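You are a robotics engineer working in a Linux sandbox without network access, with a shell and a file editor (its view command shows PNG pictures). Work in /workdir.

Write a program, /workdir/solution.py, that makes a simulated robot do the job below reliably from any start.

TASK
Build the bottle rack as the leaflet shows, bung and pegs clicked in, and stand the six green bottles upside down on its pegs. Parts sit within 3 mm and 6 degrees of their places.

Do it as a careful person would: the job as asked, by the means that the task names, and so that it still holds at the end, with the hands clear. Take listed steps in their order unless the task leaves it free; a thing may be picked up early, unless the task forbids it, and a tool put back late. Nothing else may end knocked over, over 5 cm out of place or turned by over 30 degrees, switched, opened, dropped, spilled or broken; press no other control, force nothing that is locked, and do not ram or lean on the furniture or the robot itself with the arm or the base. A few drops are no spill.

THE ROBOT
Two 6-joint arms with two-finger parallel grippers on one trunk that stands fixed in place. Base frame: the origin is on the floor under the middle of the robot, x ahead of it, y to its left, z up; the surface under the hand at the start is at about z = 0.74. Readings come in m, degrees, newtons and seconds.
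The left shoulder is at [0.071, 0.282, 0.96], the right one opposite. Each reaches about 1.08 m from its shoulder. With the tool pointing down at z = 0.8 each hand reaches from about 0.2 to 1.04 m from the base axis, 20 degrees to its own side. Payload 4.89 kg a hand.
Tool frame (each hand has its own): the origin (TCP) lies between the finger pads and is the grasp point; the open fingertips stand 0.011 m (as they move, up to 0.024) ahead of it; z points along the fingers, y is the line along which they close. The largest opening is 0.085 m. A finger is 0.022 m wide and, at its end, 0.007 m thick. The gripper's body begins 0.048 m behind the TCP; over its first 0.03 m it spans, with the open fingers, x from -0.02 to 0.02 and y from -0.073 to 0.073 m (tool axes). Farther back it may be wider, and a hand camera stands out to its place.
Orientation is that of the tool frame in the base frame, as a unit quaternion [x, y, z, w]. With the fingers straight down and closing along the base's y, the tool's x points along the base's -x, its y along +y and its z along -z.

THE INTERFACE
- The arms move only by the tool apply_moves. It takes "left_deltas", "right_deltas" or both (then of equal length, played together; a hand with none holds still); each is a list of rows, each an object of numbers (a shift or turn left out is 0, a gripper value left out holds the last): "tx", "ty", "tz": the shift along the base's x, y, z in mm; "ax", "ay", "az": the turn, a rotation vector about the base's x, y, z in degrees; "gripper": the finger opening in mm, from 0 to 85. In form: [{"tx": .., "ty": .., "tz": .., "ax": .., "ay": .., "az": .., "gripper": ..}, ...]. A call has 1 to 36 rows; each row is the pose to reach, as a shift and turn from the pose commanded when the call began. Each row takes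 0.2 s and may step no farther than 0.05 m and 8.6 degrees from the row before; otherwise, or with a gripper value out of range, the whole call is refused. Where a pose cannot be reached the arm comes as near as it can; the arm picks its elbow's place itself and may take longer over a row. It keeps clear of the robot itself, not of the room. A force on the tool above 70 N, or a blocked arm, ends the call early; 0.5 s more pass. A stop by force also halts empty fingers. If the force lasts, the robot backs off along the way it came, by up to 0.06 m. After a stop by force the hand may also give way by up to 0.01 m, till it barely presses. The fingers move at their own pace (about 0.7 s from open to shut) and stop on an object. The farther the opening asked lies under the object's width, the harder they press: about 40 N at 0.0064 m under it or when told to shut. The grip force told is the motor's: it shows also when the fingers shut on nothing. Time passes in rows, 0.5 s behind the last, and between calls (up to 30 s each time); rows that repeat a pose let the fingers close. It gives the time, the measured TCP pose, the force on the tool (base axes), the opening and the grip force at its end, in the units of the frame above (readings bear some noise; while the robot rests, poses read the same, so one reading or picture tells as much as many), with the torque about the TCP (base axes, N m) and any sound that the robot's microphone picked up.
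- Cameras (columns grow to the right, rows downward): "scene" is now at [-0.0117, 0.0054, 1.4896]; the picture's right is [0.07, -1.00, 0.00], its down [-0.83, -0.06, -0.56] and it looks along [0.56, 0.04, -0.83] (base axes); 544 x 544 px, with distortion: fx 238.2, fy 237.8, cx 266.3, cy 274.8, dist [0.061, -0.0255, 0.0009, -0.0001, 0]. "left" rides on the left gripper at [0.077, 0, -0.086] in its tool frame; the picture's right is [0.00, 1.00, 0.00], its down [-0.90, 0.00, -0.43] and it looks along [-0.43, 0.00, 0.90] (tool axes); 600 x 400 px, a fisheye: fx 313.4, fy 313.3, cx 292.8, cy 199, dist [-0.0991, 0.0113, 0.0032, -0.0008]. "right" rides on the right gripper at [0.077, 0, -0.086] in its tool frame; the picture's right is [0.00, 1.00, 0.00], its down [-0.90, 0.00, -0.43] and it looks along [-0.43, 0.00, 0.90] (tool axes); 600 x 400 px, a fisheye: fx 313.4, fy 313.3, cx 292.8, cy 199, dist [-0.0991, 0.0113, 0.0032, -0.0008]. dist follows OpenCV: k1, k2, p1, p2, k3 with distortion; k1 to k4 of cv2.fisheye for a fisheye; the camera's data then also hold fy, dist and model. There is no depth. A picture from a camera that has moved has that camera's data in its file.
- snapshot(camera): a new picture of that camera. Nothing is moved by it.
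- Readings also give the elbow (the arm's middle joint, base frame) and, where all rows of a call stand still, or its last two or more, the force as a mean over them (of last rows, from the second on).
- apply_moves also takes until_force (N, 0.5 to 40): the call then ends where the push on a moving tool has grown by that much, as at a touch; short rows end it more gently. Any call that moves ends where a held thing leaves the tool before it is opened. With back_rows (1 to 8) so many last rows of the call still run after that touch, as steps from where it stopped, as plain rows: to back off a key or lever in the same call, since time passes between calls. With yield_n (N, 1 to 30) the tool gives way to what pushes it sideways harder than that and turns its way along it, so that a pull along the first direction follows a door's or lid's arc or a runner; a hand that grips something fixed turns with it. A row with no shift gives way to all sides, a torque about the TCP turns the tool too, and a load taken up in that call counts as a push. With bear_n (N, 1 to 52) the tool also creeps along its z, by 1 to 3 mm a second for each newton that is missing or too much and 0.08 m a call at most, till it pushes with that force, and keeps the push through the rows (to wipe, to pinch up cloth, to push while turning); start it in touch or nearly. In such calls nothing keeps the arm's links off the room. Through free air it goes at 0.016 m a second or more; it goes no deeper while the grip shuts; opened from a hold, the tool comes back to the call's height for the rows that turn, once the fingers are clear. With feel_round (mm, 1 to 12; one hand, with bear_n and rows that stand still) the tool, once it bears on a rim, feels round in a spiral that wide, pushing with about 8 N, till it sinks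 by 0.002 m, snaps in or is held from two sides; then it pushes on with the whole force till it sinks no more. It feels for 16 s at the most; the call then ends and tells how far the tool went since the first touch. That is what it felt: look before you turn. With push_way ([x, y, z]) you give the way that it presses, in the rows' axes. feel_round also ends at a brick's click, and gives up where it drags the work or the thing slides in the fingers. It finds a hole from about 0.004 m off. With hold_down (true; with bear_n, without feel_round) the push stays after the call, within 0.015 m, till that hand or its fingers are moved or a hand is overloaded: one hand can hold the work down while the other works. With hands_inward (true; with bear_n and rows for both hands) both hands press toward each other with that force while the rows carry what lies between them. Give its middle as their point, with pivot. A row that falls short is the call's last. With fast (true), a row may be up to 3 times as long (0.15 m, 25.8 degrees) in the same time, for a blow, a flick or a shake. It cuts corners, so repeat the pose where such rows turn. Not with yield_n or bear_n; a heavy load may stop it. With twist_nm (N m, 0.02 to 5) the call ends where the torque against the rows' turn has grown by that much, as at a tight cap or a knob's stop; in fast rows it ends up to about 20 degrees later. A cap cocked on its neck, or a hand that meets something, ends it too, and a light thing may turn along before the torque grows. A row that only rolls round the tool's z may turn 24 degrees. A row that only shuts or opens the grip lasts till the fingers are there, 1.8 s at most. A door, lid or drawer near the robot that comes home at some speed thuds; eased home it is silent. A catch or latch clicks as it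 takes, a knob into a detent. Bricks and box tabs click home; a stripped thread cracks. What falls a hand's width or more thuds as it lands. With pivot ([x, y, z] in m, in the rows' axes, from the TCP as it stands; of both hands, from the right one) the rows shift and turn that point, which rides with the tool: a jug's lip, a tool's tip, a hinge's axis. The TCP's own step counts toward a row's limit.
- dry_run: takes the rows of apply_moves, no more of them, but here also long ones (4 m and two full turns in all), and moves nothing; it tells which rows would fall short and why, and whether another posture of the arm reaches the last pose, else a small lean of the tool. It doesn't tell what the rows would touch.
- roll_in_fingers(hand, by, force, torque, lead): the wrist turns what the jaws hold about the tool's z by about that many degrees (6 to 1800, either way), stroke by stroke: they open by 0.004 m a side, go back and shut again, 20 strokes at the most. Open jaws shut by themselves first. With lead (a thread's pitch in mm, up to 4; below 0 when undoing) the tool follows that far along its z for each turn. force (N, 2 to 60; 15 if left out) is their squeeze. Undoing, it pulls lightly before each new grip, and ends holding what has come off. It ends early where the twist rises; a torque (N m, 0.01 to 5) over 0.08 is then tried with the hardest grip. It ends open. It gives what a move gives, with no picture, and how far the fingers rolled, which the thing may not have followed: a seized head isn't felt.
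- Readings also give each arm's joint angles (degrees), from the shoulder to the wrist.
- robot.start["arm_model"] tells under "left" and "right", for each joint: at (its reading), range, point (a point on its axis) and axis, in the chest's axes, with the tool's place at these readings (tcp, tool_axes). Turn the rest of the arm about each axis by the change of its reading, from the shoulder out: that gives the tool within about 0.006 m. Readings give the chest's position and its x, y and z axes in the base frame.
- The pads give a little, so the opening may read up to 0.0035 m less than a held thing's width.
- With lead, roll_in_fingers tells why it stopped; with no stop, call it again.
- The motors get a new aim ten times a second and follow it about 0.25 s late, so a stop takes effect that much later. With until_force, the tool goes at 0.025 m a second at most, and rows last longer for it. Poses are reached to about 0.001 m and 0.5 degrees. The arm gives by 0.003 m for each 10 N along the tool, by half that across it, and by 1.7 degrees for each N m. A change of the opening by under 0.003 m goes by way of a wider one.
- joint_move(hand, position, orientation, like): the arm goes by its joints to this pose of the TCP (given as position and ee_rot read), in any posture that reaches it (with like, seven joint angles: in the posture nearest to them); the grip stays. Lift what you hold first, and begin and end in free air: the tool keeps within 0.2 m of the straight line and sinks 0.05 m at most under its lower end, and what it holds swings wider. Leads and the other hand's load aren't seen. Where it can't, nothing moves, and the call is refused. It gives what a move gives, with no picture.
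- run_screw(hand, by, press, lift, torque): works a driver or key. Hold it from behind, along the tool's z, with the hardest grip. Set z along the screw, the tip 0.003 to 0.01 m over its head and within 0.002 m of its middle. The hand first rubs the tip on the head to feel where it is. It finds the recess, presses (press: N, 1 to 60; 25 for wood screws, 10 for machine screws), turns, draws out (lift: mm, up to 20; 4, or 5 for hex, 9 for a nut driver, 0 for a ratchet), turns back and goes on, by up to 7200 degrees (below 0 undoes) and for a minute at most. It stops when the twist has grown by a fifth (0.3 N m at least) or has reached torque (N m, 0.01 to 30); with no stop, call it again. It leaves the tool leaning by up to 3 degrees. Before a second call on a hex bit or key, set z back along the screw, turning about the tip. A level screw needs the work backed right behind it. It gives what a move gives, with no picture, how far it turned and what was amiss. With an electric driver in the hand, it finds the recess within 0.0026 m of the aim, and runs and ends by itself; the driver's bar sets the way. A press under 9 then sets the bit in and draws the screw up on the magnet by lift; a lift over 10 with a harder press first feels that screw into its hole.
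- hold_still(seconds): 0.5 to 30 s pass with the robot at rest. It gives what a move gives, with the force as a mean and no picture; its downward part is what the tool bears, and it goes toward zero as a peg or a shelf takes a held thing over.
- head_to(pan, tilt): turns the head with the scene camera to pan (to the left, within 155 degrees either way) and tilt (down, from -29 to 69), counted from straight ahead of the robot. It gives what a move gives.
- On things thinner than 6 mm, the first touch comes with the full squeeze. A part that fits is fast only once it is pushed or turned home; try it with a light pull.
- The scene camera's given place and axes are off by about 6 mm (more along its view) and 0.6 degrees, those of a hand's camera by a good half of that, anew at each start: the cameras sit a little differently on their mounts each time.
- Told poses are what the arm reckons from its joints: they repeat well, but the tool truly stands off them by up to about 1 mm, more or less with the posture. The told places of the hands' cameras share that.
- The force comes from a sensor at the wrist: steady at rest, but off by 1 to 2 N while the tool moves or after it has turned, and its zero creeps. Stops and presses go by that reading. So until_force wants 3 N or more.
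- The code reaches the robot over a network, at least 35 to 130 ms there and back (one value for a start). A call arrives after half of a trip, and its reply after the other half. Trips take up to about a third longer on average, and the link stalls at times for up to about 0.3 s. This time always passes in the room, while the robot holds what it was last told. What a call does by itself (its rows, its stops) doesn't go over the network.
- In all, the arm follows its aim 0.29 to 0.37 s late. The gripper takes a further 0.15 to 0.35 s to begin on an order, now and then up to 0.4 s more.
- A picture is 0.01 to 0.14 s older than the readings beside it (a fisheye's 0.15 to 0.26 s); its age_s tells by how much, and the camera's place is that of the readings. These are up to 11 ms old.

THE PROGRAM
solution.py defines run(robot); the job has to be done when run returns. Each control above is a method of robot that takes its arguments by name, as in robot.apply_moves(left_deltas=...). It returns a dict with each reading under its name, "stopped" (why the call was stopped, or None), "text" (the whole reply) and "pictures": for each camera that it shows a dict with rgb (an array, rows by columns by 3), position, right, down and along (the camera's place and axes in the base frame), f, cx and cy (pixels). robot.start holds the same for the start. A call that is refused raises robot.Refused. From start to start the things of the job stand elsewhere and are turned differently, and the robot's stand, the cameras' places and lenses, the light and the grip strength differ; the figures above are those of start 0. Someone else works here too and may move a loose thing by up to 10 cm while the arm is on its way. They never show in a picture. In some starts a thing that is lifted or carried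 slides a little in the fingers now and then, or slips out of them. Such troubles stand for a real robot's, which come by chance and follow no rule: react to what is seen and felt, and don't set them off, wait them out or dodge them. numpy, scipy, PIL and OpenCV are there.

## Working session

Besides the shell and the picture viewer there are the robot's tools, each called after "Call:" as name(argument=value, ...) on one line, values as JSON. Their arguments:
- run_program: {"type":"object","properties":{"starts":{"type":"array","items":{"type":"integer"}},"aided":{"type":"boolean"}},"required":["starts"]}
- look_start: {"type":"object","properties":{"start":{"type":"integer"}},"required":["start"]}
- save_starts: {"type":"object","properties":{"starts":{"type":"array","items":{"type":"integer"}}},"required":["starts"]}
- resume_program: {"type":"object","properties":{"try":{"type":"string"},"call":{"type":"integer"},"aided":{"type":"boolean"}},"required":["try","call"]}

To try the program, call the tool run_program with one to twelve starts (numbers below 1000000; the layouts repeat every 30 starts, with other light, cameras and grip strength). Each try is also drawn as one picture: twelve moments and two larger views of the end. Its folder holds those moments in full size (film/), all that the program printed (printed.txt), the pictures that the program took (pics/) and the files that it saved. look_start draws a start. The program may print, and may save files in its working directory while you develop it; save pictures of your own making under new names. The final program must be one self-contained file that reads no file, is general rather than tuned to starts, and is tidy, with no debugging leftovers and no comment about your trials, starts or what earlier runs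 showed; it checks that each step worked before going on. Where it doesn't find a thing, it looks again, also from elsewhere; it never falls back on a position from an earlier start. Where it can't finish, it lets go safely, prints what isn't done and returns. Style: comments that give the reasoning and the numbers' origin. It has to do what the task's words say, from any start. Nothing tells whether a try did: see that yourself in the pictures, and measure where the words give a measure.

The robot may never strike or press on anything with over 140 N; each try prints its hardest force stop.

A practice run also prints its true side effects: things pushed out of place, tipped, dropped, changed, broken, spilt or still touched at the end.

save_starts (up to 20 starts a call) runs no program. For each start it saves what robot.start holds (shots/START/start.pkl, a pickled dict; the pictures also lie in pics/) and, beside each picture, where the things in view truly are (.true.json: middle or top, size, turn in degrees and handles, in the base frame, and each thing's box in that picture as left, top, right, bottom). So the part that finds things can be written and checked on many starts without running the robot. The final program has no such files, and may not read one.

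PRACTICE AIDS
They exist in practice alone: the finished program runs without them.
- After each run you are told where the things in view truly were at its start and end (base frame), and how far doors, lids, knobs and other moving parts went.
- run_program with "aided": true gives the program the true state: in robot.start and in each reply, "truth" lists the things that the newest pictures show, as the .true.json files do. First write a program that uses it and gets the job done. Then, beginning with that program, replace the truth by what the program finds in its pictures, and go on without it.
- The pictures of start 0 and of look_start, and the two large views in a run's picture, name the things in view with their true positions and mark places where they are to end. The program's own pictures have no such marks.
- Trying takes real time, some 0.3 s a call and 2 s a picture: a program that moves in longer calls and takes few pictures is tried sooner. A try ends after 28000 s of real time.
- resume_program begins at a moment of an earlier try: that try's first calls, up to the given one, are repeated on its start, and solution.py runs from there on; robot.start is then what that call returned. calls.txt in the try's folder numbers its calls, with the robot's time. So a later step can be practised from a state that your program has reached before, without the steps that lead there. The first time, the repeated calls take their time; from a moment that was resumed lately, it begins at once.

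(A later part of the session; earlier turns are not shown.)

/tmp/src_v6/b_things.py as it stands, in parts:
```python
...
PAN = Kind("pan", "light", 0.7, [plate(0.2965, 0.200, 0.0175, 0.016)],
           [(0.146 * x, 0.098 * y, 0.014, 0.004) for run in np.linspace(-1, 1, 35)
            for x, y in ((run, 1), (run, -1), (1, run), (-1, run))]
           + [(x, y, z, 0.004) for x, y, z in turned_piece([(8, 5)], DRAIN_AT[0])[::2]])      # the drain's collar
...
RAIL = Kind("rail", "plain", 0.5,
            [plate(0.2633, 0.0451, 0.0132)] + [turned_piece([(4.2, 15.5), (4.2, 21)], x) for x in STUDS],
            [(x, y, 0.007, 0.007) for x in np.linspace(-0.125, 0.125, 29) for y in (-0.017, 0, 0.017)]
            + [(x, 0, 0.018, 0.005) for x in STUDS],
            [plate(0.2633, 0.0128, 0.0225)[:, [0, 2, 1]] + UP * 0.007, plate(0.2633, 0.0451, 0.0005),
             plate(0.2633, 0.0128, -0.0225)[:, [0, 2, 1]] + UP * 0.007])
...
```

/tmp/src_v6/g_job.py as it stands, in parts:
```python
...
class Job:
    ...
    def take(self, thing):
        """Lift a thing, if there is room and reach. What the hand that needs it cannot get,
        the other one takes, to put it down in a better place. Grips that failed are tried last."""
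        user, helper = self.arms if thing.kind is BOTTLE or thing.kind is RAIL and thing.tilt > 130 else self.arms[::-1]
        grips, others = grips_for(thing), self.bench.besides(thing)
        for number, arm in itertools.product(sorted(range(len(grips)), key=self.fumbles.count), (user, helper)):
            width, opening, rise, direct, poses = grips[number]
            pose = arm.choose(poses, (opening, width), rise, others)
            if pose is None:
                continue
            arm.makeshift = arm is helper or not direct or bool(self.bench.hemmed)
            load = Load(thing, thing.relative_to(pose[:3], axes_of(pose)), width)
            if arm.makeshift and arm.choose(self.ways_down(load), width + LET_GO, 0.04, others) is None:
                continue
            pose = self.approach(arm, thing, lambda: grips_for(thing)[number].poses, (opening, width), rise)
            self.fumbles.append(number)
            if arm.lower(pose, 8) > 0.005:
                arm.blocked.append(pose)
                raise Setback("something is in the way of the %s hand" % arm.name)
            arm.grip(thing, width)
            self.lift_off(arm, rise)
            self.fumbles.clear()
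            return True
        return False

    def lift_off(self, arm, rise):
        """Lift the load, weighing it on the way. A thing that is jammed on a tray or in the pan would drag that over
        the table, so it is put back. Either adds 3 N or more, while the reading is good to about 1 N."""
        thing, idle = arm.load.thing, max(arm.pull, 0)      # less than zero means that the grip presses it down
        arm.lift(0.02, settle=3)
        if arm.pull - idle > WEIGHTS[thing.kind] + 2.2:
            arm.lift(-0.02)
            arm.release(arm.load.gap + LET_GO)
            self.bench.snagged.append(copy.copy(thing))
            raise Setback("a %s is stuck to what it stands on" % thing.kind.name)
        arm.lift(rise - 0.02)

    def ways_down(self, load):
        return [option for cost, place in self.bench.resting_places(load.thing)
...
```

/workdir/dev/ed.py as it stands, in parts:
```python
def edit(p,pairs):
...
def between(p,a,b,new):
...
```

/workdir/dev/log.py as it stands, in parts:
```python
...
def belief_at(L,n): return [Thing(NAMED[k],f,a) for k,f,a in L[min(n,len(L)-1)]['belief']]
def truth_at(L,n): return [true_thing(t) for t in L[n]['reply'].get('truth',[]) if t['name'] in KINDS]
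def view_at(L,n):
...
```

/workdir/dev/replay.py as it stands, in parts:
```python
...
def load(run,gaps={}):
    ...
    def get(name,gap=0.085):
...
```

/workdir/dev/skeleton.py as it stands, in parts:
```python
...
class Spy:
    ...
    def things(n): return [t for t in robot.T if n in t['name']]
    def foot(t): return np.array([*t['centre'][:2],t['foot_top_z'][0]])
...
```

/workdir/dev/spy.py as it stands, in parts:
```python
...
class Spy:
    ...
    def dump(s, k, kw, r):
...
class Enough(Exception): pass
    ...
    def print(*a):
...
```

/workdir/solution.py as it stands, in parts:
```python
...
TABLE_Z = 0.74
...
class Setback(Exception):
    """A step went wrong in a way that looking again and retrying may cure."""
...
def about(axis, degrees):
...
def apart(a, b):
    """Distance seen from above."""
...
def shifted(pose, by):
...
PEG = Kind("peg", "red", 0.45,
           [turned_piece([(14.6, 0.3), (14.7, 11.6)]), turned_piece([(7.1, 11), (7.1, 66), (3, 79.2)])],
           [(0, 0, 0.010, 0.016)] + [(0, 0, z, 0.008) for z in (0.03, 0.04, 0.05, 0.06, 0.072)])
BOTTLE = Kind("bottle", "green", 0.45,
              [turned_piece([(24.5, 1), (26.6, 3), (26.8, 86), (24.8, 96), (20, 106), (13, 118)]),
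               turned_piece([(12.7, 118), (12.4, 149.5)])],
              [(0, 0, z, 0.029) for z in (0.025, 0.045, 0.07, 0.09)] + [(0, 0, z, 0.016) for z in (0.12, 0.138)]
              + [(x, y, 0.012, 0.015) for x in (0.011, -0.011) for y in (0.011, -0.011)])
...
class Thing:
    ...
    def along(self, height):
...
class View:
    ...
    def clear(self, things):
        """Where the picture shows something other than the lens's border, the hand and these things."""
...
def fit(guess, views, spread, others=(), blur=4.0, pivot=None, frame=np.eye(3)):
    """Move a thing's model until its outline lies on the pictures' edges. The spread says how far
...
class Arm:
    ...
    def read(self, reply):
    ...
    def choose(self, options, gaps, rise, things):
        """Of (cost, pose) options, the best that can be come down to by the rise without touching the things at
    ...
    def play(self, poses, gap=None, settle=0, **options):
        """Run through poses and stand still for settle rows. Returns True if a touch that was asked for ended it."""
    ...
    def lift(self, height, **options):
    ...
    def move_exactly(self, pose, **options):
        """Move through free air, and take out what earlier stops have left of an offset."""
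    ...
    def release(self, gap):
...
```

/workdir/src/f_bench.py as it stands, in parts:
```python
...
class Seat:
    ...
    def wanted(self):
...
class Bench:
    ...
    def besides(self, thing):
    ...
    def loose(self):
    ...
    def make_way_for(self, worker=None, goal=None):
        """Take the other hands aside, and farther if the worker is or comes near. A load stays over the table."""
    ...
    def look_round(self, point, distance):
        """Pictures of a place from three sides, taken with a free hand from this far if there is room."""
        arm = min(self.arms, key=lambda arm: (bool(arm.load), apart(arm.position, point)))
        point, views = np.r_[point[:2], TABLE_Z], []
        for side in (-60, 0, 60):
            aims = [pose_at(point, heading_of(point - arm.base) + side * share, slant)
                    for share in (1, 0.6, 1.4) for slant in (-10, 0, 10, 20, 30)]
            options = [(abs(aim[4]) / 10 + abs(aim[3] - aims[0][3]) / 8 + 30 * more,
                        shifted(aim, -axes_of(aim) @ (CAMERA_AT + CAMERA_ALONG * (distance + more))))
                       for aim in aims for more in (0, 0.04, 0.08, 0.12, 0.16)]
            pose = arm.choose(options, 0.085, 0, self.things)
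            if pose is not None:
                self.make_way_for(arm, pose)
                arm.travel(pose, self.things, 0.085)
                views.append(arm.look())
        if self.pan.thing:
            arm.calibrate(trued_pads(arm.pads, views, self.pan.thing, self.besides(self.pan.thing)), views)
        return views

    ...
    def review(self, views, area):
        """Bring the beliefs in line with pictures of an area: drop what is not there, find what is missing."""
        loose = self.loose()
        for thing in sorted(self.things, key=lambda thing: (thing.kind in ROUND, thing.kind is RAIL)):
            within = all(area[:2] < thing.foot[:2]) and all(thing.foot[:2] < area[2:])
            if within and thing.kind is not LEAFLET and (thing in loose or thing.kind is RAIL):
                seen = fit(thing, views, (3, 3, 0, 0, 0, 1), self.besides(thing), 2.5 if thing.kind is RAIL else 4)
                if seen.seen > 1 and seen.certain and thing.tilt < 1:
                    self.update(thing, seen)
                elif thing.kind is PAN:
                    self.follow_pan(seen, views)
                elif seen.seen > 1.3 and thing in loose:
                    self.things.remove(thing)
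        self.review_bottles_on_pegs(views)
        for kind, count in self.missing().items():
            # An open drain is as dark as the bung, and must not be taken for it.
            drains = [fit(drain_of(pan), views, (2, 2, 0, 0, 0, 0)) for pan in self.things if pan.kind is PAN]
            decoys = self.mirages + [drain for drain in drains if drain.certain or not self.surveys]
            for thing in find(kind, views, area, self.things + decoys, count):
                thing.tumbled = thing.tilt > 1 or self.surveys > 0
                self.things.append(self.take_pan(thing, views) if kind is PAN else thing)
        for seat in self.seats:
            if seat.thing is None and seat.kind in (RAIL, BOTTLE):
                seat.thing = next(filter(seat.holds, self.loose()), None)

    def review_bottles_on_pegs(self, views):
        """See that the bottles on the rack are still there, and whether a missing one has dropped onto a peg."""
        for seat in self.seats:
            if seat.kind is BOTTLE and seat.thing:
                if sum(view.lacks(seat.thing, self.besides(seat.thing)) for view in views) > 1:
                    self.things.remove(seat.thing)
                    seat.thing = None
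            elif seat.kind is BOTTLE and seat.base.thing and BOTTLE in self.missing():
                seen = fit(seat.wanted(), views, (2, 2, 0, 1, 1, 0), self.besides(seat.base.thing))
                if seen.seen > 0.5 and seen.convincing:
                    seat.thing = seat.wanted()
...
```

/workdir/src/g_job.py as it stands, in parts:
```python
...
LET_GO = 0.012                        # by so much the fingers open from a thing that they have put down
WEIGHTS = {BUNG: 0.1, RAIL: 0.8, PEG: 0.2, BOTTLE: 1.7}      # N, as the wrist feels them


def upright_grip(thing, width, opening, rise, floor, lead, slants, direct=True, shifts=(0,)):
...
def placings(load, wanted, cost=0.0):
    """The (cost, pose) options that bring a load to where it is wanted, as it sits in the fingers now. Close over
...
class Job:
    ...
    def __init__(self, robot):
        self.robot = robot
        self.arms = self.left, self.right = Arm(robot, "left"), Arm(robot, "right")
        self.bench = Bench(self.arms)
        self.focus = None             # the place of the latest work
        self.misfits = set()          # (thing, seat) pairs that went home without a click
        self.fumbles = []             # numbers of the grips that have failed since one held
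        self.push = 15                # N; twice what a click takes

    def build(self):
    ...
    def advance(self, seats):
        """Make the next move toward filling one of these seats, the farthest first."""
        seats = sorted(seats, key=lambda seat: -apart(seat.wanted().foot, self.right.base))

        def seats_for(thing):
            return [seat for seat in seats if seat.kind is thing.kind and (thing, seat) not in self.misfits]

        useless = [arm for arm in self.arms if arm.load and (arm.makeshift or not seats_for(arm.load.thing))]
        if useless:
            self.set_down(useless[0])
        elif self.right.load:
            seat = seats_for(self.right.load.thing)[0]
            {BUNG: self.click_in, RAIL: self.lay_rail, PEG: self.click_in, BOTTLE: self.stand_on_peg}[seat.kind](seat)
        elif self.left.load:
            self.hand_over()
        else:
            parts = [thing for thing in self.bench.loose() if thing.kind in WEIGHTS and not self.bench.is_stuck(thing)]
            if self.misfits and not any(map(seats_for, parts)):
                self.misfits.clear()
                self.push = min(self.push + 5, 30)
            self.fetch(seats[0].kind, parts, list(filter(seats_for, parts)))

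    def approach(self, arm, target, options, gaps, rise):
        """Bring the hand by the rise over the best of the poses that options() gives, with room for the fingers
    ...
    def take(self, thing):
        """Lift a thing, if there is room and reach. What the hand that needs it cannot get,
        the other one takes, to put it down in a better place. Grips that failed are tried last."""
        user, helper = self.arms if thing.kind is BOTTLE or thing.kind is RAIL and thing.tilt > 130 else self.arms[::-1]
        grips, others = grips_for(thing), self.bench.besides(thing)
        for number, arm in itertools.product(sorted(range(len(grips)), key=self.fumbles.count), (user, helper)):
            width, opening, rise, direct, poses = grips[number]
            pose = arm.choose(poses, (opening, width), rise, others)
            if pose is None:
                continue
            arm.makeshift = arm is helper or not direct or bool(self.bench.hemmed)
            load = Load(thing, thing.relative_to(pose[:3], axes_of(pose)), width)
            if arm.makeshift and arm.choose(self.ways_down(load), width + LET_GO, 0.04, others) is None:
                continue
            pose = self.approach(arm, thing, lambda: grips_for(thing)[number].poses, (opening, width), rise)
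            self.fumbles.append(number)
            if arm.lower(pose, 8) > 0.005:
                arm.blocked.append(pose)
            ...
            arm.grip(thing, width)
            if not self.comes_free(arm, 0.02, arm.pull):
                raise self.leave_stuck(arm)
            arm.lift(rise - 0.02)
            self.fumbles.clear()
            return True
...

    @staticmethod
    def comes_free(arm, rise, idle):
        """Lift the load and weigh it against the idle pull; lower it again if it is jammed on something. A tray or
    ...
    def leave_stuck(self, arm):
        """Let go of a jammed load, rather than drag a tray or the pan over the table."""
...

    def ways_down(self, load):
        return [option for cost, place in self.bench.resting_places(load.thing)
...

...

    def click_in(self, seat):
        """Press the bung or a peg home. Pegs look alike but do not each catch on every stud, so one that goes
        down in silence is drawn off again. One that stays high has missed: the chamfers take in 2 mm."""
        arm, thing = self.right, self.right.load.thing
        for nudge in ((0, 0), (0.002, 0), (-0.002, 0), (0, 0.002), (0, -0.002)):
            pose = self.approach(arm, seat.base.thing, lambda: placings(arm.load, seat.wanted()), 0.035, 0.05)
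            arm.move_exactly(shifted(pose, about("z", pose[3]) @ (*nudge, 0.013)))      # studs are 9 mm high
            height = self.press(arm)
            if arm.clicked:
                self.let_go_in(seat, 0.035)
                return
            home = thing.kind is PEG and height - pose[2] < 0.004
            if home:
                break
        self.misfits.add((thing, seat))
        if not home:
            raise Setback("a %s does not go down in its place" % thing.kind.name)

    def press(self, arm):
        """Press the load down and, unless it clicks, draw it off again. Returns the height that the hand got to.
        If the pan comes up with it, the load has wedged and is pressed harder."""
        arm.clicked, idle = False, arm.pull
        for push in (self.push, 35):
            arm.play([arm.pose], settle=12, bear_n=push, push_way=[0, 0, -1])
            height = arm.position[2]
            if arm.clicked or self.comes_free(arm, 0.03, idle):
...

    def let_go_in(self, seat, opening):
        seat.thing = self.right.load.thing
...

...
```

View /workdir/runs/039_start4/film.png

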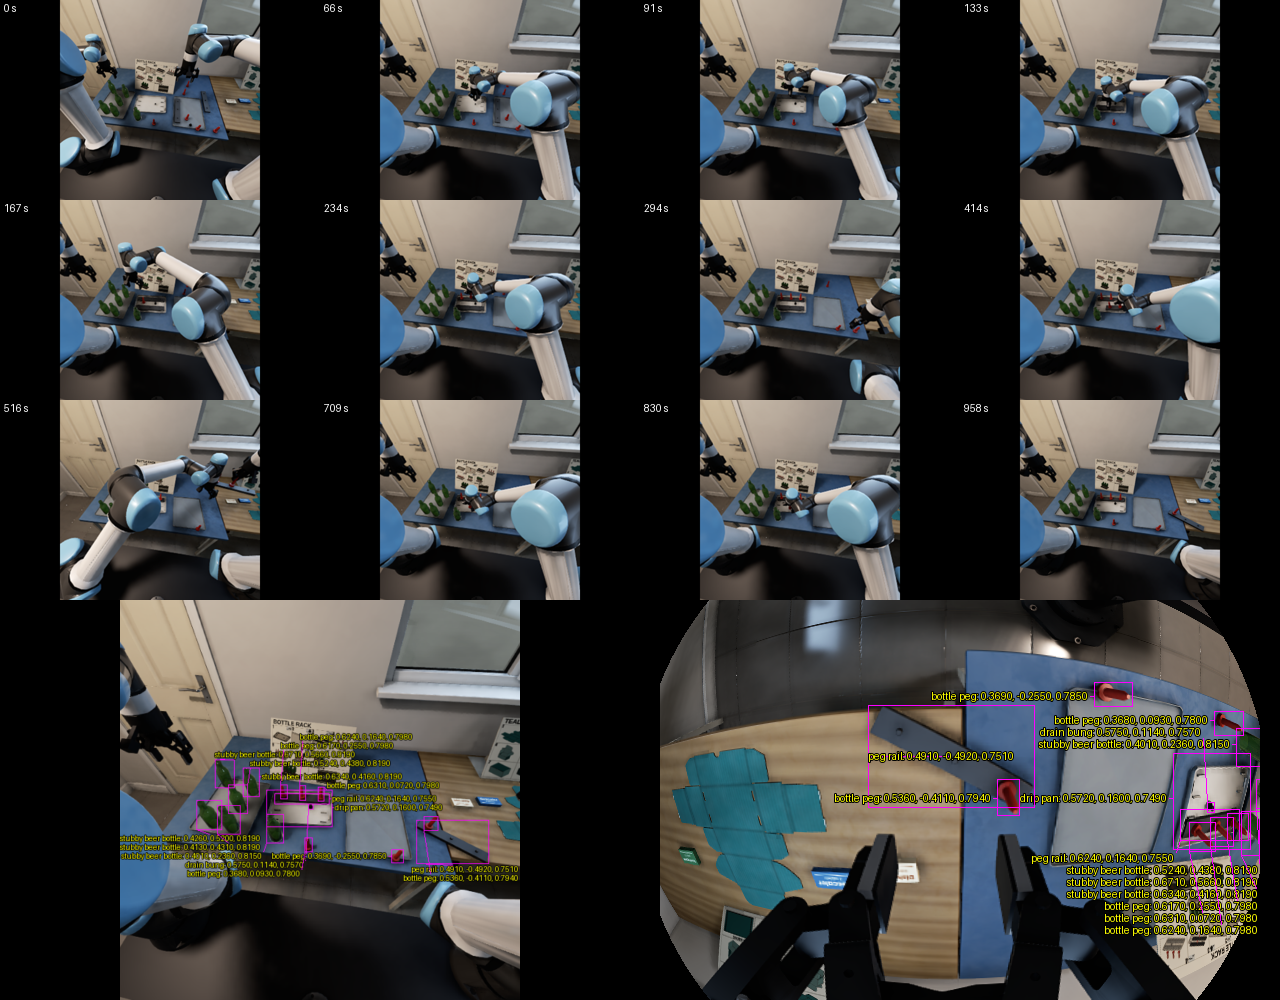

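```bash
cd /workdir && sed -n 1,40p dev/log.py | cut -c1-220; cat > /tmp/t14.py <<'E'
import sys,pickle,glob
import numpy as np
def entries(run):
    L=[]
    with open(f'/workdir/runs/{run}/log.pkl','rb') as f:
        while True:
            try: e=pickle.load(f); e['reply']['pictures']={}; L.append(e)
            except EOFError: return L
R=[]
for p in sorted(glob.glob('/workdir/runs/0[23]*/log.pkl')):
    run=p.split('/')[3]
    if run[:3] not in('025','039','024','023','038'): continue
    L=entries(run)
    for i,e in enumerate(L):
        if 'bear_n' in e['kw'] and 'click_in' in e['stack'] and 'right' in e['loads']:
            a=L[i-1]['reply']; b=e['reply']; kind=e['belief'][e['loads']['right']][0]
            R.append((run,i,kind,a.get('right_mean force',a['right_wrist_force'])[2],b['right_wrist_force'][2],(a['right_position'][2]-b['right_position'][2])*1000,'snap' in str(b.get('heard')),b['time_s']-a['time_s']))
pickle.dump(R,open('/tmp/press.pkl','wb'))
for kind in('peg','bung'):
  for c in(True,False):
    A=np.array([r[3:6]+r[7:] for r in R if r[2]==kind and r[6]==c])
    print(kind,c,len(A)); 
    if len(A): print(np.percentile(A,[0,2,10,50,90,98,100],axis=0).T.round(1))
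print([ (r[0],r[1],round(r[3],1),round(r[5],1),r[6]) for r in R if r[2]=='peg' and (r[3]>3.3 or r[5]<10)])
E
python /tmp/t14.py
```

```text
"""log.py run [a b]: belief against truth;  helpers: entries(run), view_at(L,n), truth_at(L,n), belief_at(L,n)"""
exec(open('/workdir/dev/lab.py').read())
import warnings; warnings.filterwarnings('ignore')
NAMED={k.name:k for k in(PAN,RAIL,BUNG,PEG,BOTTLE,LEAFLET)}
def entries(run):
    L=[]; f=open(f'/workdir/runs/{run}/log.pkl','rb')
    while True:
        try: L.append(pickle.load(f))
        except EOFError: return L
def belief_at(L,n): return [Thing(NAMED[k],f,a) for k,f,a in L[min(n,len(L)-1)]['belief']]
def truth_at(L,n): return [true_thing(t) for t in L[n]['reply'].get('truth',[]) if t['name'] in KINDS]
def view_at(L,n):
    r=L[n]['reply']; h=L[n]['kw']['camera']; d=dict(r['pictures'][h]); d['rgb']=cv2.imdecode(d['png'],1)
    m=next(L[k]['reply'] for k in range(n-1,-1,-1) if h+'_position' in L[k]['reply'])
    v=View(d,np.array(m[h+'_position']),Rotation.from_quat(m[h+'_ee_rot']).as_matrix(),m[h+'_finger_gap']); v.d=d; v.name=str(n); v.side=h
    v.calibrate(Thing(PADS,*L[-1]['pads'][h][:2])); return v
def pics(L,ns,cols=2,z=1,which='belief',crop=None):
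    show([draw(view_at(L,n),[t for t in (belief_at(L,n+1) if which=='belief' else truth_at(L,n) if which=='truth' else []) if view_at(L,n).faces(t)],z,hand=False,crop=crop) for n in ns],cols)
def story(L,a=0,b=10000,brief=False):
    last={}
    for e in L[max(a,1):b+1]:
        r=e['reply']; n=e['n']; kw=e['kw']; h='left' if 'left_deltas' in kw or kw.get('camera')=='left' else 'right'
        s='%d %s'%(n,'/'.join(x for x in e['stack'] if x not in('build','advance','play','move','recover')))
        if h+'_position' in r: s+=' %s %s g%.0f F%s'%(h[0],' '.join('%.0f'%x for x in pose_of(r[h+'_position'],Rotation.from_quat(r[h+'_ee_rot']).as_matrix())*[1e3,1e3,1e3,1,1,1]),r[h+'_finger_gap']*1e3,np.round(r[h+'_wr
        if e.get('said'): s='  >> '+' '.join(map(str,e['said']))+'\n'+s
        if r.get('stopped'): s+=' STOP '+r['stopped'][:40]
        if r.get('heard'): s+=' HEARD '+str(r['heard'])
        o=''
        if e['call']=='snapshot':
            B=belief_at(L,n+1)
            for t in truth_at(L,n):
                c=[x for x in B if x.kind is t.kind]
                if not c: continue
                x=min(c,key=lambda x:np.linalg.norm(x.middle-t.t['centre'])); d=(x.middle-t.t['centre'])*1000; dy=wrap(x.yaw-t.yaw,180) if t.kind not in ROUND else 0
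                if np.hypot(*d[:2])>5 or abs(d[2])>5 or abs(dy)>2 or abs(x.tilt-t.t['tilt'])>3:
                    o+='\n        %s true %s yaw %d tilt %d | err %s dyaw %.1f tilt %.0f'%(t.kind.name,t.t['centre'],t.yaw,t.t['tilt'],d.round().astype(int),dy,x.tilt)
        if o==last: o=' (same)' if o else ''
        elif e['call']=='snapshot': last=o
        if not brief or (o and o!=' (same)') or 'STOP' in s and 'lower' not in s: print(s+o)
if __name__=='__main__':
peg True 129
[[-1.7 -1.4 -0.8 -0.2  0.6  1.2  2.3]
 [ 9.8 13.2 13.8 14.7 15.7 16.  16.5]
 [11.7 12.2 12.7 13.5 14.7 15.4 16.4]
 [ 3.2  3.2  3.2  3.3  3.4  3.4  3.4]]
peg False 104
[[-4.6 -1.6 -0.8 -0.1  1.4  8.4 10.2]
 [13.  13.2 13.9 14.8 23.7 30.4 30.8]
 [ 0.1  0.1  6.4 13.7 26.4 27.2 27.3]
 [ 3.2  3.2  3.3  3.3  3.4  3.4  3.4]]
bung True 45
[[-2.2 -2.  -0.7 -0.3  0.3  1.1  2.8]
 [12.  13.2 13.5 14.8 16.3 16.8 17.5]
 [11.5 11.9 12.7 13.2 14.2 14.5 14.9]
 [ 3.2  3.2  3.2  3.3  3.4  3.4  3.4]]
bung False 3
[[ 2.8  2.8  2.9  3.4  3.4  3.4  3.4]
 [10.9 11.  11.5 14.1 14.2 14.2 14.2]
 [ 8.   8.   8.2  8.8 10.2 10.4 10.5]
 [ 3.3  3.3  3.3  3.3  3.4  3.4  3.4]]
[('025_start47', 206, -1.0, 4.5, False), ('025_start47', 211, -0.6, 3.8, False), ('025_start48', 87, 1.7, 6.3, False), ('025_start48', 93, 2.0, 4.8, False), ('039_start4', 180, 4.0, 9.2, False), ('039_start4', 197, 9.5, 0.5, False), ('039_start4', 203, 10.2, 0.1, False), ('039_start4', 209, 7.4, 0.3, False), ('039_start4', 215, 7.4, 0.1, False), ('039_start4', 221, 8.4, 0.1, False), ('039_start81', 136, 1.9, 0.1, False), ('039_start81', 142, -0.3, 4.8, False), ('039_start83', 117, -1.2, 6.7, False)]
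```

```bash
cd /workdir && python dev/log.py 039_start76 318 412 | cut -c1-200 | awk '!/fingers|\(same\)/' | head -150
```

```text
318 hand_over/look
319 hand_over/move_exactly r 571 -40 1019 -105 -75 90 g85 F[-2 -3  1]
320 hand_over/move_exactly r 571 -42 1020 -105 -75 90 g85 F[-2 -3  0]
323 hand_over l 575 180 1020 86 -64 90 g60 F[ -2 -10   4]
324 hand_over/make_way_for/travel l 420 500 1110 -0 -0 -0 g60 F[ 0 -2  1]
  >> DROP bottle right [ 0.57 -0.07  1.1 ]
325 hand_over r 574 -69 1103 0 30 7 g80 F[0 0 1] STOP the held thing left the tool HEARD thud
  >> Setback: the right hand's load slipped out.
326  r 574 -68 1103 0 30 7 g80 F[0 0 0]
329 inspect/look_round/travel r 503 -27 979 -25 0 -0 g85 F[ 0 -1  2]
330 inspect/look_round/look
        bottle true [0.494, 0.031, 0.786] yaw 52 tilt 88 | err [ 42 124  60] dyaw 0.0 tilt 180
        peg true [0.504, -0.029, 0.8] yaw -10 tilt 11 | err [ 7  1 -2] dyaw 0.0 tilt 0
331 inspect/look_round/travel r 510 -105 979 35 0 -0 g85 F[ 0  1 -1]
333 inspect/look_round/travel r 580 -137 980 95 -0 0 g85 F[ 1  1 -2]
334 inspect/look_round/look
        peg true [0.504, -0.029, 0.8] yaw -10 tilt 11 | err [ 7  0 -2] dyaw 0.0 tilt 0
335 fetch/take/approach/make_way_for/travel r 420 -500 1109 0 0 0 g85 F[1 0 0]
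336 fetch/take/approach/travel l 468 53 875 -40 12 -0 g64 F[1 0 1]
338 fetch/take/lower l 470 53 795 -40 12 -0 g64 F[0 0 0]
340 fetch/take/comes_free/lift l 469 53 815 -40 12 -0 g54 F[ 0  0 -2]
341 fetch/take/lift l 469 53 875 -40 12 -0 g54 F[ 0  0 -2]
342 set_down/approach/travel l 446 -218 822 -30 9 0 g54 F[ 0 -1 -2]
344 set_down/lower l 447 -218 782 -30 11 0 g54 F[ 0  0 -3] STOP stopped in row 10 (left hand): the force
345 set_down/lower l 447 -218 782 -30 11 0 g54 F[0 0 0] STOP stopped in row 2 (left hand): the force 
347 set_down/lift l 446 -218 842 -30 11 0 g66 F[ 0  0 -1]
348 fetch/take/approach/travel l 471 -233 852 -30 -30 -0 g74 F[ 1 -2  1]
350 fetch/take/lower l 469 -234 771 -30 -30 -0 g74 F[0 0 0]
352 fetch/take/comes_free/lift l 469 -234 791 -30 -30 -0 g55 F[ 0  0 -2]
353 fetch/take/lift l 469 -234 851 -30 -30 -0 g55 F[ 0  0 -2]
354 set_down/approach/travel l 474 -234 853 -30 60 1 g55 F[-1  5 -5]
356 set_down/lower l 475 -235 814 -30 61 0 g55 F[0 0 1] STOP stopped in row 10 (left hand): the force
357 set_down/lower l 475 -235 814 -30 60 0 g55 F[1 0 0] STOP stopped in row 2 (left hand): the force 
359 set_down/lift l 475 -235 874 -30 61 0 g67 F[ 0  0 -1]
360 fetch/take/approach/travel l 472 -233 945 -30 30 -0 g60 F[ 0 -2  0]
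362 fetch/take/lower l 473 -233 894 -30 30 -0 g60 F[0 0 1]
364 fetch/take/comes_free/lift l 473 -233 915 -30 30 -0 g26 F[ 1  0 -2]
365 fetch/take/lift l 474 -234 945 -30 30 -0 g26 F[ 0  0 -1]
366 hand_over/travel l 575 100 1120 110 30 0 g26 F[-4 -6 -1]
367 hand_over/travel r 575 -270 1060 -0 30 0 g85 F[1 0 1]
368 hand_over l 575 100 1020 151 1 90 g26 F[ -3 -10   2]
369 hand_over r 571 -121 1019 -15 15 90 g85 F[-2 -2  0]
371 hand_over/move_exactly r 570 -40 1019 -15 15 90 g85 F[-2 -3  0]
374 hand_over l 575 180 1020 -177 33 90 g60 F[ -3 -11   4]
375 hand_over/make_way_for/travel l 420 500 1110 -0 -0 -0 g60 F[-1 -3  1]
376 hand_over r 575 -71 1110 -0 30 -0 g55 F[ 0  1 -2]
377 stand_on_peg/approach/travel r 524 62 999 22 30 -1 g55 F[ 0  0 -2]
379 stand_on_peg/move_exactly r 523 63 988 22 28 -0 g55 F[ 0  0 -1]
380 stand_on_peg/move_exactly r 523 63 989 22 29 -0 g55 F[ 0  1 -2]
381 stand_on_peg/lower r 524 64 911 22 29 -0 g55 F[1 0 1] STOP stopped in row 18 (right hand): the forc
382 stand_on_peg/lower r 524 64 911 22 29 -0 g55 F[0 0 0] STOP stopped in row 3 (right hand): the force
384 stand_on_peg/let_go_in/lift r 524 64 961 22 28 -0 g68 F[-1  1  0]
386 fetch/take/approach/make_way_for/travel r 420 -500 1110 0 -0 0 g68 F[ 0 -1  0]
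387 fetch/take/approach/travel l 657 481 945 -0 30 0 g60 F[-1 -1  0]
389 fetch/take/lower l 659 480 895 -0 30 0 g60 F[0 0 0]
391 fetch/take/comes_free/lift l 659 480 915 -0 30 0 g26 F[ 0  0 -2]
392 fetch/take/lift l 659 480 945 -0 30 0 g26 F[ 0  0 -2]
393 hand_over/travel l 575 100 1120 110 30 -0 g26 F[-3 -5 -2]
394 hand_over/travel r 575 -270 1060 -0 30 0 g85 F[-1  0  0]
395 hand_over l 576 100 1020 -150 60 90 g26 F[-2 -9  1]
396 hand_over r 574 -120 1020 3 33 90 g85 F[-2 -3  0]
398 hand_over/move_exactly r 572 -41 1022 3 33 90 g85 F[-3 -3  0]
401 hand_over l 576 180 1020 120 -30 90 g61 F[ -2 -10   3]
402 hand_over/make_way_for/travel l 420 500 1110 0 0 -0 g61 F[ 0 -2  1]
403 hand_over r 574 -70 1110 -0 30 -0 g56 F[ 0  1 -2]
404 stand_on_peg/approach/travel r 511 -30 998 23 30 -0 g56 F[ 1  1 -2]
405 stand_on_peg/approach/look
        peg true [0.504, -0.029, 0.8] yaw -10 tilt 11 | err [ 8  2 -2] dyaw 0.0 tilt 0
406 stand_on_peg/move_exactly r 513 -27 986 22 30 0 g56 F[-1  0 -2]
407 stand_on_peg/move_exactly r 512 -26 986 22 30 0 g56 F[ 0  0 -2]
408 stand_on_peg/lower r 511 -27 930 23 30 0 g56 F[0 0 1] STOP stopped in row 13 (right hand): the forc HEARD thud, thud
409 stand_on_peg/lower r 512 -27 930 23 30 0 g56 F[0 1 1] STOP stopped in row 3 (right hand): the force
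410 stand_on_peg r 512 -27 1000 22 30 0 g56 F[ 1  0 -2]
  >> Setback: a bottle has not landed on the foot of its peg.
411  r 512 -27 1000 22 30 0 g56 F[ 1  0 -2]
```

```bash
cd /workdir && python - <<'E'
import sys; sys.path.insert(0,'dev')
from ed import *
between('src/g_job.py','    def click_in(','    def let_go_in(','''    def click_in(self, seat):
        """Press the bung or a peg home. Pegs look alike but do not each catch on every stud, so one that goes
        down in silence is drawn off again. One that stays high has missed: the chamfers take in 2 mm."""
        arm, thing = self.right, self.right.load.thing
        for nudge in ((0, 0), (0.002, 0), (-0.002, 0), (0, 0.002), (0, -0.002)):
            pose = self.approach(arm, seat.base.thing, lambda: placings(arm.load, seat.wanted()), 0.035, 0.05)
            arm.move_exactly(shifted(pose, about("z", pose[3]) @ (*nudge, 0.013)))      # studs are 9 mm high
            arm.clicked = False
            for push in PUSHES:
                arm.play([arm.pose], settle=12, bear_n=push, push_way=[0, 0, -1])
                if arm.clicked:
                    self.let_go_in(seat, 0.035)
                    return
                # Some 4 mm short of home it is riding up on its catch, and would lift the rail or the pan along.
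                if not 0.001 < arm.position[2] - pose[2] < 0.006:
                    break
            home = thing.kind is PEG and arm.position[2] - pose[2] < 0.004
            arm.lift(0.03)
            if home:
                break
        self.misfits.add((thing, seat))
        if not home:
            raise Setback("a %s does not go down in its place" % thing.kind.name)

''')
between('src/g_job.py','''    @staticmethod
    def comes_free(''','    def ways_down(','''    def lift_off(self, arm, rise):
        """Lift the load, weighing it on the way. A thing that is jammed on a tray or in the pan would drag that over
        the table, so it is put back. Either adds 3 N or more, while the reading is good to about 1 N."""
        thing, idle = arm.load.thing, max(arm.pull, 0)      # less than zero means that the grip presses it down
        arm.lift(0.02, settle=3)
        if arm.pull - idle > WEIGHTS[thing.kind] + 2.2:
            arm.lift(-0.02)
            arm.release(arm.load.gap + LET_GO)
            self.bench.snagged.append(copy.copy(thing))
            raise Setback("a %s is stuck to what it stands on" % thing.kind.name)
        arm.lift(rise - 0.02)

''')
edit('src/g_job.py',[("""            if not self.comes_free(arm, 0.02, arm.pull):
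                raise self.leave_stuck(arm)
            arm.lift(rise - 0.02)
""","""            self.lift_off(arm, rise)
"""),("""      # N, as the wrist feels them
""","""      # N, as the wrist feels them
PUSHES = (22, 35)                     # N; a click takes up to 12, and the wrist's zero is off by up to 6
"""),("""        self.push = 15                # N; twice what a click takes
""",""),("""            if self.misfits and not any(map(seats_for, parts)):
                self.misfits.clear()
                self.push = min(self.push + 5, 30)
""","""            if not any(map(seats_for, parts)):
                self.misfits.clear()
""")])
edit('src/f_bench.py',[('''taken with a free hand from this far if there is room."""
        arm = min(self.arms, key=lambda arm: (bool(arm.load), apart(arm.position, point)))
        point, views = np.r_[point[:2], TABLE_Z], []
''','''taken with a free hand from this far if there is room. It keeps
        0.25 m from a hand that waits with a load, as that one does not go out of the way."""
        arm = min(self.arms, key=lambda arm: (bool(arm.load), apart(arm.position, point)))
        point, views = np.r_[point[:2], TABLE_Z], []
        waiting = [other for other in self.arms if other.load]
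        if waiting:
            self.make_way_for(arm)
'''),("""            pose = arm.choose(options, 0.085, 0, self.things)
""","""            options = [option for option in options if all(apart(option[1], other.pose) > 0.25 for other in waiting)]
            pose = arm.choose(options, 0.085, 0, self.things)
""")])
E
sh dev/build.sh; awk 'length>120' solution.py
cat > /tmp/t15.py <<'E'
import sys
RUN=sys.argv[1]
exec(open('/workdir/dev/replay.py').read())
L=entries(RUN)
ns=[e['n'] for e in L if e['call']=='snapshot' and 'inspect' in e['stack'] and 'look_round' in e['stack']]
groups=[]
for n in ns:
    if groups and n-groups[-1][-1]<=3 and len(groups[-1])<3: groups[-1].append(n)
    else: groups.append([n])
for g in groups:
    if len(g)<2: continue
    B=belief_at(L,g[-1]+1); T=[t for n in g for t in truth_at(L,n)]
    pegs=[p for p in B if p.kind is PEG and abs(p.foot[2]-0.758)<0.002 and p.tilt<1 and not any(b.kind is BOTTLE and b.tilt>170 and apart(b.foot,p.foot)<0.02 for b in B)]
    if not pegs: continue
    V=[view_at(L,n) for n in g]
    for p in pegs:
        O=[b for b in B if b is not p]
        a=fit(p,V,(1.5,1.5,0,0,0,0),O); b=fit(p,V,(2,2,2,10,10,0),O,blur=8,pivot=p.foot)
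        t=min((t for t in T if t.kind is PEG),key=lambda t:np.linalg.norm(t.middle-p.middle),default=None)
        if t is None: continue
        print(RUN,g[-1],'true off %.0f tilt %d'%(np.linalg.norm(t.t['centre']-p.middle)*1000,t.t['tilt']),'| seated %.2f seen %.1f | free %.2f tilt %.1f'%(a.match,a.seen,b.match,b.tilt))
E
ls runs | grep -E '^(039|025|018)_start' | OMP_NUM_THREADS=1 xargs -P 2 -n 1 python /tmp/t15.py > /tmp/pegs.txt 2>&1; wc -l /tmp/pegs.txt; awk '$5>3 || $7>1 || $10<0.6 || $17>3' /tmp/pegs.txt | head -70
```

```text
built
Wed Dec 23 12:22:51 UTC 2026
289 /tmp/pegs.txt
025_start46 107 true off 1 tilt 1 | seated 0.00 seen 0.0 | free 0.00 tilt 0.0
025_start47 139 true off 0 tilt 0 | seated 0.75 seen 2.7 | free 0.77 tilt 4.2
025_start48 152 true off 8 tilt 0 | seated 0.87 seen 3.0 | free 0.92 tilt 0.7
025_start48 326 true off 53 tilt 92 | seated 0.05 seen 2.4 | free 0.06 tilt 11.0
025_start48 363 true off 92 tilt 0 | seated 0.00 seen 1.2 | free 0.00 tilt 5.1
025_start48 373 true off 92 tilt 0 | seated 0.00 seen 1.2 | free 0.00 tilt 6.3
025_start48 385 true off 92 tilt 0 | seated 0.00 seen 1.2 | free 0.00 tilt 10.1
025_start48 397 true off 92 tilt 0 | seated 0.00 seen 1.3 | free 0.00 tilt 9.4
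025_start52 457 true off 4 tilt 0 | seated 0.88 seen 2.0 | free 0.87 tilt 0.9
025_start53 152 true off 2 tilt 2 | seated 0.90 seen 1.6 | free 0.92 tilt 2.0
025_start53 191 true off 2 tilt 2 | seated 0.68 seen 3.0 | free 0.75 tilt 2.3
039_start34 122 true off 2 tilt 0 | seated 0.94 seen 1.3 | free 0.92 tilt 3.1
039_start34 122 true off 2 tilt 0 | seated 0.92 seen 1.8 | free 0.92 tilt 3.4
039_start34 137 true off 2 tilt 0 | seated 0.92 seen 1.2 | free 0.92 tilt 4.0
039_start34 137 true off 2 tilt 0 | seated 0.91 seen 1.9 | free 0.90 tilt 3.2
025_start54 308 true off 3 tilt 6 | seated 0.56 seen 3.0 | free 0.76 tilt 4.4
025_start54 338 true off 4 tilt 6 | seated 0.65 seen 3.0 | free 0.91 tilt 5.4
039_start4 143 true off 1 tilt 0 | seated 0.91 seen 1.0 | free 0.93 tilt 4.2
039_start4 143 true off 1 tilt 0 | seated 0.91 seen 1.6 | free 0.92 tilt 4.3
039_start4 143 true off 1 tilt 0 | seated 0.95 seen 0.4 | free 0.92 tilt 3.2
039_start4 158 true off 1 tilt 0 | seated 0.91 seen 1.0 | free 0.92 tilt 4.0
039_start4 158 true off 1 tilt 0 | seated 0.91 seen 1.5 | free 0.92 tilt 4.1
039_start4 191 true off 106 tilt 0 | seated 0.00 seen 2.5 | free 0.00 tilt 13.1
039_start4 230 true off 106 tilt 0 | seated 0.00 seen 2.6 | free 0.00 tilt 13.2
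039_start4 241 true off 2 tilt 0 | seated 0.00 seen 0.0 | free 0.00 tilt 0.0
039_start4 241 true off 2 tilt 0 | seated 0.00 seen 0.0 | free 0.00 tilt 0.0
039_start4 241 true off 106 tilt 0 | seated 0.00 seen 0.0 | free 0.00 tilt 0.0
039_start4 241 true off 2 tilt 0 | seated 0.00 seen 0.0 | free 0.00 tilt 0.0
039_start4 248 true off 2 tilt 0 | seated 0.00 seen 0.0 | free 0.00 tilt 0.0
039_start4 248 true off 2 tilt 0 | seated 0.00 seen 0.0 | free 0.00 tilt 0.0
039_start4 248 true off 106 tilt 0 | seated 0.00 seen 0.0 | free 0.00 tilt 0.0
039_start4 248 true off 2 tilt 0 | seated 0.00 seen 0.0 | free 0.00 tilt 0.0
039_start4 255 true off 2 tilt 0 | seated 0.00 seen 0.0 | free 0.00 tilt 0.0
039_start4 255 true off 2 tilt 0 | seated 0.00 seen 0.0 | free 0.00 tilt 0.0
039_start4 255 true off 106 tilt 0 | seated 0.00 seen 0.0 | free 0.00 tilt 0.0
039_start4 255 true off 2 tilt 0 | seated 0.00 seen 0.0 | free 0.00 tilt 0.0
039_start4 266 true off 2 tilt 0 | seated 0.00 seen 0.0 | free 0.00 tilt 0.0
039_start4 266 true off 2 tilt 0 | seated 0.00 seen 0.0 | free 0.00 tilt 0.0
039_start4 266 true off 106 tilt 0 | seated 0.00 seen 0.0 | free 0.00 tilt 0.0
039_start4 266 true off 2 tilt 0 | seated 0.00 seen 0.0 | free 0.00 tilt 0.0
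039_start4 276 true off 2 tilt 0 | seated 0.00 seen 0.0 | free 0.00 tilt 0.0
039_start4 276 true off 106 tilt 0 | seated 0.00 seen 0.0 | free 0.00 tilt 0.0
039_start4 276 true off 2 tilt 0 | seated 0.00 seen 0.0 | free 0.00 tilt 0.0
039_start4 287 true off 2 tilt 0 | seated 0.00 seen 0.0 | free 0.00 tilt 0.0
039_start4 287 true off 2 tilt 0 | seated 0.00 seen 0.0 | free 0.00 tilt 0.0
039_start4 287 true off 106 tilt 0 | seated 0.00 seen 0.0 | free 0.00 tilt 0.0
039_start4 287 true off 2 tilt 0 | seated 0.00 seen 0.0 | free 0.00 tilt 0.0
039_start4 296 true off 2 tilt 0 | seated 0.00 seen 0.0 | free 0.00 tilt 0.0
039_start4 296 true off 106 tilt 0 | seated 0.00 seen 0.0 | free 0.00 tilt 0.0
039_start4 296 true off 2 tilt 0 | seated 0.00 seen 0.0 | free 0.00 tilt 0.0
039_start75 117 true off 4 tilt 0 | seated 0.84 seen 3.0 | free 0.91 tilt 2.5
039_start75 117 true off 4 tilt 0 | seated 0.86 seen 2.8 | free 0.87 tilt 1.1
039_start79 197 true off 3 tilt 2 | seated 0.83 seen 3.0 | free 0.88 tilt 2.4
039_start79 197 true off 1 tilt 2 | seated 0.91 seen 3.0 | free 0.93 tilt 1.3
039_start79 232 true off 2 tilt 2 | seated 0.92 seen 1.2 | free 0.95 tilt 2.2
039_start79 232 true off 1 tilt 2 | seated 0.94 seen 3.0 | free 0.96 tilt 2.0
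039_start82 236 true off 1 tilt 0 | seated 0.90 seen 1.8 | free 0.91 tilt 3.3
039_start76 334 true off 7 tilt 11 | seated 0.38 seen 3.0 | free 0.88 tilt 11.7
039_start76 419 true off 66 tilt 86 | seated 0.00 seen 3.0 | free 0.00 tilt 6.7
039_start76 419 true off 72 tilt 95 | seated 0.00 seen 3.0 | free 0.00 tilt 7.0
039_start76 419 true off 67 tilt 86 | seated 0.00 seen 2.0 | free 0.00 tilt 7.2
039_start76 444 true off 66 tilt 86 | seated 0.00 seen 2.9 | free 0.00 tilt 5.8
039_start76 444 true off 71 tilt 95 | seated 0.00 seen 2.1 | free 0.00 tilt 3.5
039_start76 444 true off 66 tilt 86 | seated 0.00 seen 3.0 | free 0.01 tilt 12.4
039_start76 458 true off 66 tilt 86 | seated 0.00 seen 2.9 | free 0.00 tilt 6.1
039_start76 458 true off 71 tilt 95 | seated 0.00 seen 2.1 | free 0.00 tilt 3.0
039_start76 458 true off 66 tilt 86 | seated 0.00 seen 3.0 | free 0.01 tilt 12.1
039_start76 472 true off 66 tilt 86 | seated 0.00 seen 2.9 | free 0.00 tilt 7.7
039_start76 472 true off 71 tilt 95 | seated 0.00 seen 2.1 | free 0.00 tilt 2.9
039_start76 472 true off 66 tilt 86 | seated 0.00 seen 3.0 | free 0.01 tilt 12.4
```

```bash
cd /workdir && grep -H slipped runs/0{16,18,2,3}*/printed.txt | sed 's/Setback: the//; s/.printed.txt//; s/ hand.s load slipped out.//; s/runs.//' | tr '\n' ';'; echo; cat > /tmp/t16.py <<'E'
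exec(open('/workdir/dev/replay.py').read())
for run,ns in (('039_start79',(186,193,197,232,400)),('025_start53',(140,152,191)),('025_start54',(290,308,338))):
    L=entries(run)
    for n in ns:
        while L[n]['call']!='snapshot': n-=1
        print(run,n,[(t.kind.name,t.t['centre'],t.t['tilt']) for t in truth_at(L,n) if t.kind in (PEG,RAIL,PAN) and t.t['tilt']>0])
print(truth_at(L,338)[0].t)
import glob
for p in sorted(glob.glob('runs/0[123]*/log.pkl')):
    run=p.split('/')[1]
    if run<'016': continue
    if 'slipped' not in open(f'runs/{run}/printed.txt').read(): continue
    L=entries(run)
    for e in L:
        if 'left the tool' in (e['reply'].get('stopped') or '') and e['reply']['stopped']!='the held thing left the tool':
            h='left' if 'left_deltas' in e['kw'] else 'right'
            print(run,e['n'],h,e['belief'][e['loads'][h]][0] if h in e['loads'] else None,'/'.join(e['stack'][2:-1]),np.round(e['reply'][h+'_position'],2))
E
python /tmp/t16.py
```

```text
016_start10:66  right;016_start7:135  right;018_start11:159  right;018_start11:277  left;018_start11:332  left;018_start11:372  right;018_start12:31  right;018_start12:145  right;018_start15:149  right;018_start15:162  right;018_start15:255  right;018_start2:22  right;018_start2:189  right;018_start2:216  right;018_start2:390  left;018_start2:506  left;018_start2:607  left;018_start4:20  right;018_start5:20  right;018_start6:20  right;018_start6:92  left;018_start6:131  left;018_start6:169  left;018_start8:32  right;018_start8:131  right;024_start17:45  right;025_start26:50  right;025_start26:63  right;025_start52:158  right;026_start123: right;026_start123: left;026_start124: right;026_start128: left;026_start129: right;026_start129: left;035_start130: left;035_start133: right;035_start135: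 left;035_start137: left;035_start137: left;037_start133:23  right;038_start67:184  right;039_start81:32  right;
039_start79 181 [('peg', [0.533, 0.016, 0.798], 1), ('peg', [0.717, 0.019, 0.798], 1), ('peg', [0.623, 0.121, 0.798], 2), ('peg', [0.716, 0.122, 0.798], 1)]
039_start79 193 [('peg', [0.533, 0.017, 0.798], 1), ('peg', [0.719, 0.02, 0.798], 2), ('peg', [0.623, 0.121, 0.798], 2), ('peg', [0.716, 0.122, 0.798], 1)]
039_start79 197 [('peg', [0.533, 0.017, 0.798], 1), ('peg', [0.719, 0.02, 0.798], 2), ('peg', [0.623, 0.121, 0.798], 2), ('peg', [0.716, 0.122, 0.798], 1)]
039_start79 232 [('peg', [0.533, 0.017, 0.798], 1), ('peg', [0.719, 0.02, 0.798], 2), ('peg', [0.623, 0.121, 0.798], 2), ('peg', [0.716, 0.122, 0.798], 1)]
039_start79 400 [('peg', [0.718, 0.02, 0.798], 1), ('peg', [0.625, 0.121, 0.798], 1)]
025_start53 139 [('peg', [0.676, -0.034, 0.799], 2)]
025_start53 152 [('peg', [0.676, -0.034, 0.799], 2)]
025_start53 191 [('peg', [0.676, -0.034, 0.799], 2)]
025_start54 284 []
025_start54 308 [('peg', [0.62, -0.028, 0.799], 6), ('peg', [0.604, -0.122, 0.798], 1)]
025_start54 338 [('peg', [0.62, -0.028, 0.799], 6), ('peg', [0.604, -0.122, 0.798], 1)]
{'name': 'drip pan', 'centre': [0.669, -0.038, 0.749], 'size': [0.296, 0.2, 0.018], 'yaw': -99.0, 'tilt': 0, 'foot_top_z': [0.74, 0.758]}
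016_start10 66 right rail lay_rail/approach/travel [ 0.76 -0.08  0.95]
016_start7 135 right peg click_in/approach/travel [ 0.6  -0.26  0.93]
018_start5 20 right bung click_in/approach/travel [ 0.64 -0.04  0.83]
024_start17 45 right rail fetch/take/lift/move [ 0.64 -0.15  0.82]
025_start26 50 right rail lay_rail/approach/travel [ 0.7  -0.15  0.87]
025_start26 63 right rail fetch/take/lift/move [ 0.72 -0.27  0.83]
025_start52 158 right peg click_in/approach/travel [ 0.88 -0.24  0.92]
038_start67 184 right rail set_down/approach/travel [ 0.7  -0.14  0.82]
```

```bash
cd /workdir && python - <<'E'
import sys; sys.path.insert(0,'dev')
from ed import *
edit('src/f_bench.py',[("""                seat.thing = next(filter(seat.holds, self.loose()), None)

""",'''                seat.thing = next(filter(seat.holds, self.loose()), None)
            if seat.thing is None and seat.kind is BOTTLE and seat.base.thing:
                self.review_peg(seat.base, views)

    def review_peg(self, seat, views):
        """A falling bottle can knock a peg off its catch. One that is fast seems to lean by 4 degrees at most."""
        seen = fit(seat.thing, views, (2, 2, 2, 10, 10, 0), self.besides(seat.thing), blur=8, pivot=seat.thing.foot)
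        if seen.seen > 2 and (seen.match < 0.2 or seen.certain and seen.tilt > 8):
            self.things.remove(seat.thing)
            seat.thing = None

''')])
E
sh dev/build.sh; python dev/log.py 039_start82 44 51 | cut -c1-200;  python dev/log.py 039_start81 26 34 | cut -c1-200; python dev/log.py 039_start81 128 146 | cut -c1-200;  python dev/log.py 039_start83 112 122 | cut -c1-200
```

```text
built
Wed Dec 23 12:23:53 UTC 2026
44 lay_rail/inspect/look_round/look
45 lay_rail/inspect/look_round/travel r 754 -109 979 89 -0 0 g85 F[0 0 0]
46 lay_rail/inspect/look_round/look
47 fetch/take/approach/travel r 735 -323 833 -1 -0 0 g30 F[-4  1 -4]
48 fetch/take/approach/look
49 fetch/take/lower r 735 -323 784 -0 -0 -0 g30 F[0 0 0]
50 fetch/take/grip/fingers r 735 -323 784 0 -0 -0 g0 F[0 0 0]
  >> Setback: the right hand missed a rail.
51  r 735 -323 784 0 -0 -0 g0 F[0 0 0]
26 click_in/let_go_in/release/fingers r 600 -19 775 14 0 -0 g35 F[0 0 0]
27 click_in/let_go_in/lift r 600 -20 825 13 0 -0 g35 F[0 0 0]
28 fetch/take/approach/travel r 586 -198 833 -0 0 0 g30 F[0 0 0]
29 fetch/take/approach/look
30 fetch/take/lower r 585 -198 784 0 -0 -0 g30 F[0 0 0]
31 fetch/take/grip/fingers r 585 -198 784 0 -0 -0 g10 F[0 0 1]
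32 fetch/take/comes_free/lift r 584 -198 804 0 -0 -0 g0 F[0 0 0]
  >> Setback: the right hand's load slipped out.
33  r 584 -198 804 0 -0 -0 g0 F[0 0 0]
34 free_empty_hands/release/fingers r 584 -198 804 0 -0 -0 g15 F[0 0 0]
128 click_in/move_exactly r 645 122 831 23 24 -0 g15 F[-1  0  0]
129 click_in/move_exactly r 645 123 831 23 24 -0 g15 F[ 0 -1  0]
130 click_in/press r 645 123 818 23 25 0 g15 F[-2 -2 14]
131 click_in/press/comes_free/lift r 645 123 839 22 24 0 g15 F[ 0  0 -1]
132 click_in/approach/travel r 649 30 860 22 24 0 g15 F[ 0  0 -1]
133 click_in/approach/look
134 click_in/move_exactly r 651 32 832 23 25 0 g15 F[ 0 -1  0]
135 click_in/move_exactly r 651 32 832 23 25 0 g15 F[ 0 -1  2]
136 click_in/press r 651 32 832 23 25 0 g15 F[-2 -2 14]
137 click_in/press/comes_free/lift r 651 32 854 22 24 -0 g15 F[0 0 0]
138 click_in/approach/travel r 650 32 860 22 24 -0 g15 F[ 0  0 -1]
139 click_in/approach/look
140 click_in/move_exactly r 653 34 845 23 26 -0 g15 F[ 0  0 -1]
141 click_in/move_exactly r 653 33 845 23 26 -0 g15 F[ 0  0 -1]
142 click_in/press r 654 33 840 23 27 0 g15 F[ 0  0 16]
143 click_in/press/comes_free/lift r 653 33 862 23 25 -0 g15 F[-1 -1 -1]
144 click_in/approach/travel r 650 32 874 23 25 -0 g15 F[ 0  0 -2]
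145 click_in/approach/look
146 click_in/move_exactly r 649 32 844 23 27 0 g15 F[0 0 0]
112 fetch/take/lift r 861 -390 865 0 25 0 g15 F[ 0 -1  0]
113 click_in/approach/travel r 575 64 869 57 25 1 g15 F[-3  4 -1]
114 click_in/approach/look
        peg true [0.575, 0.063, 0.848] yaw 113 tilt 0 | err [ 1  1 -3] dyaw 0.0 tilt 4
115 click_in/move_exactly r 576 63 834 57 21 0 g15 F[-3  4 -1]
116 click_in/move_exactly r 576 63 834 58 21 0 g15 F[-3  4 -1]
117 click_in/press r 576 63 827 58 21 0 g15 F[-2  3 15]
118 click_in/press/comes_free/lift r 576 63 850 57 20 1 g15 F[-2  4 -2]
119 click_in/approach/travel r 576 62 864 57 20 1 g15 F[-3  4 -2]
120 click_in/approach/look
121 click_in/move_exactly r 576 66 833 58 21 -0 g15 F[-3  4 -1]
122 click_in/move_exactly r 576 66 833 58 22 0 g15 F[-2  4 -1]
```

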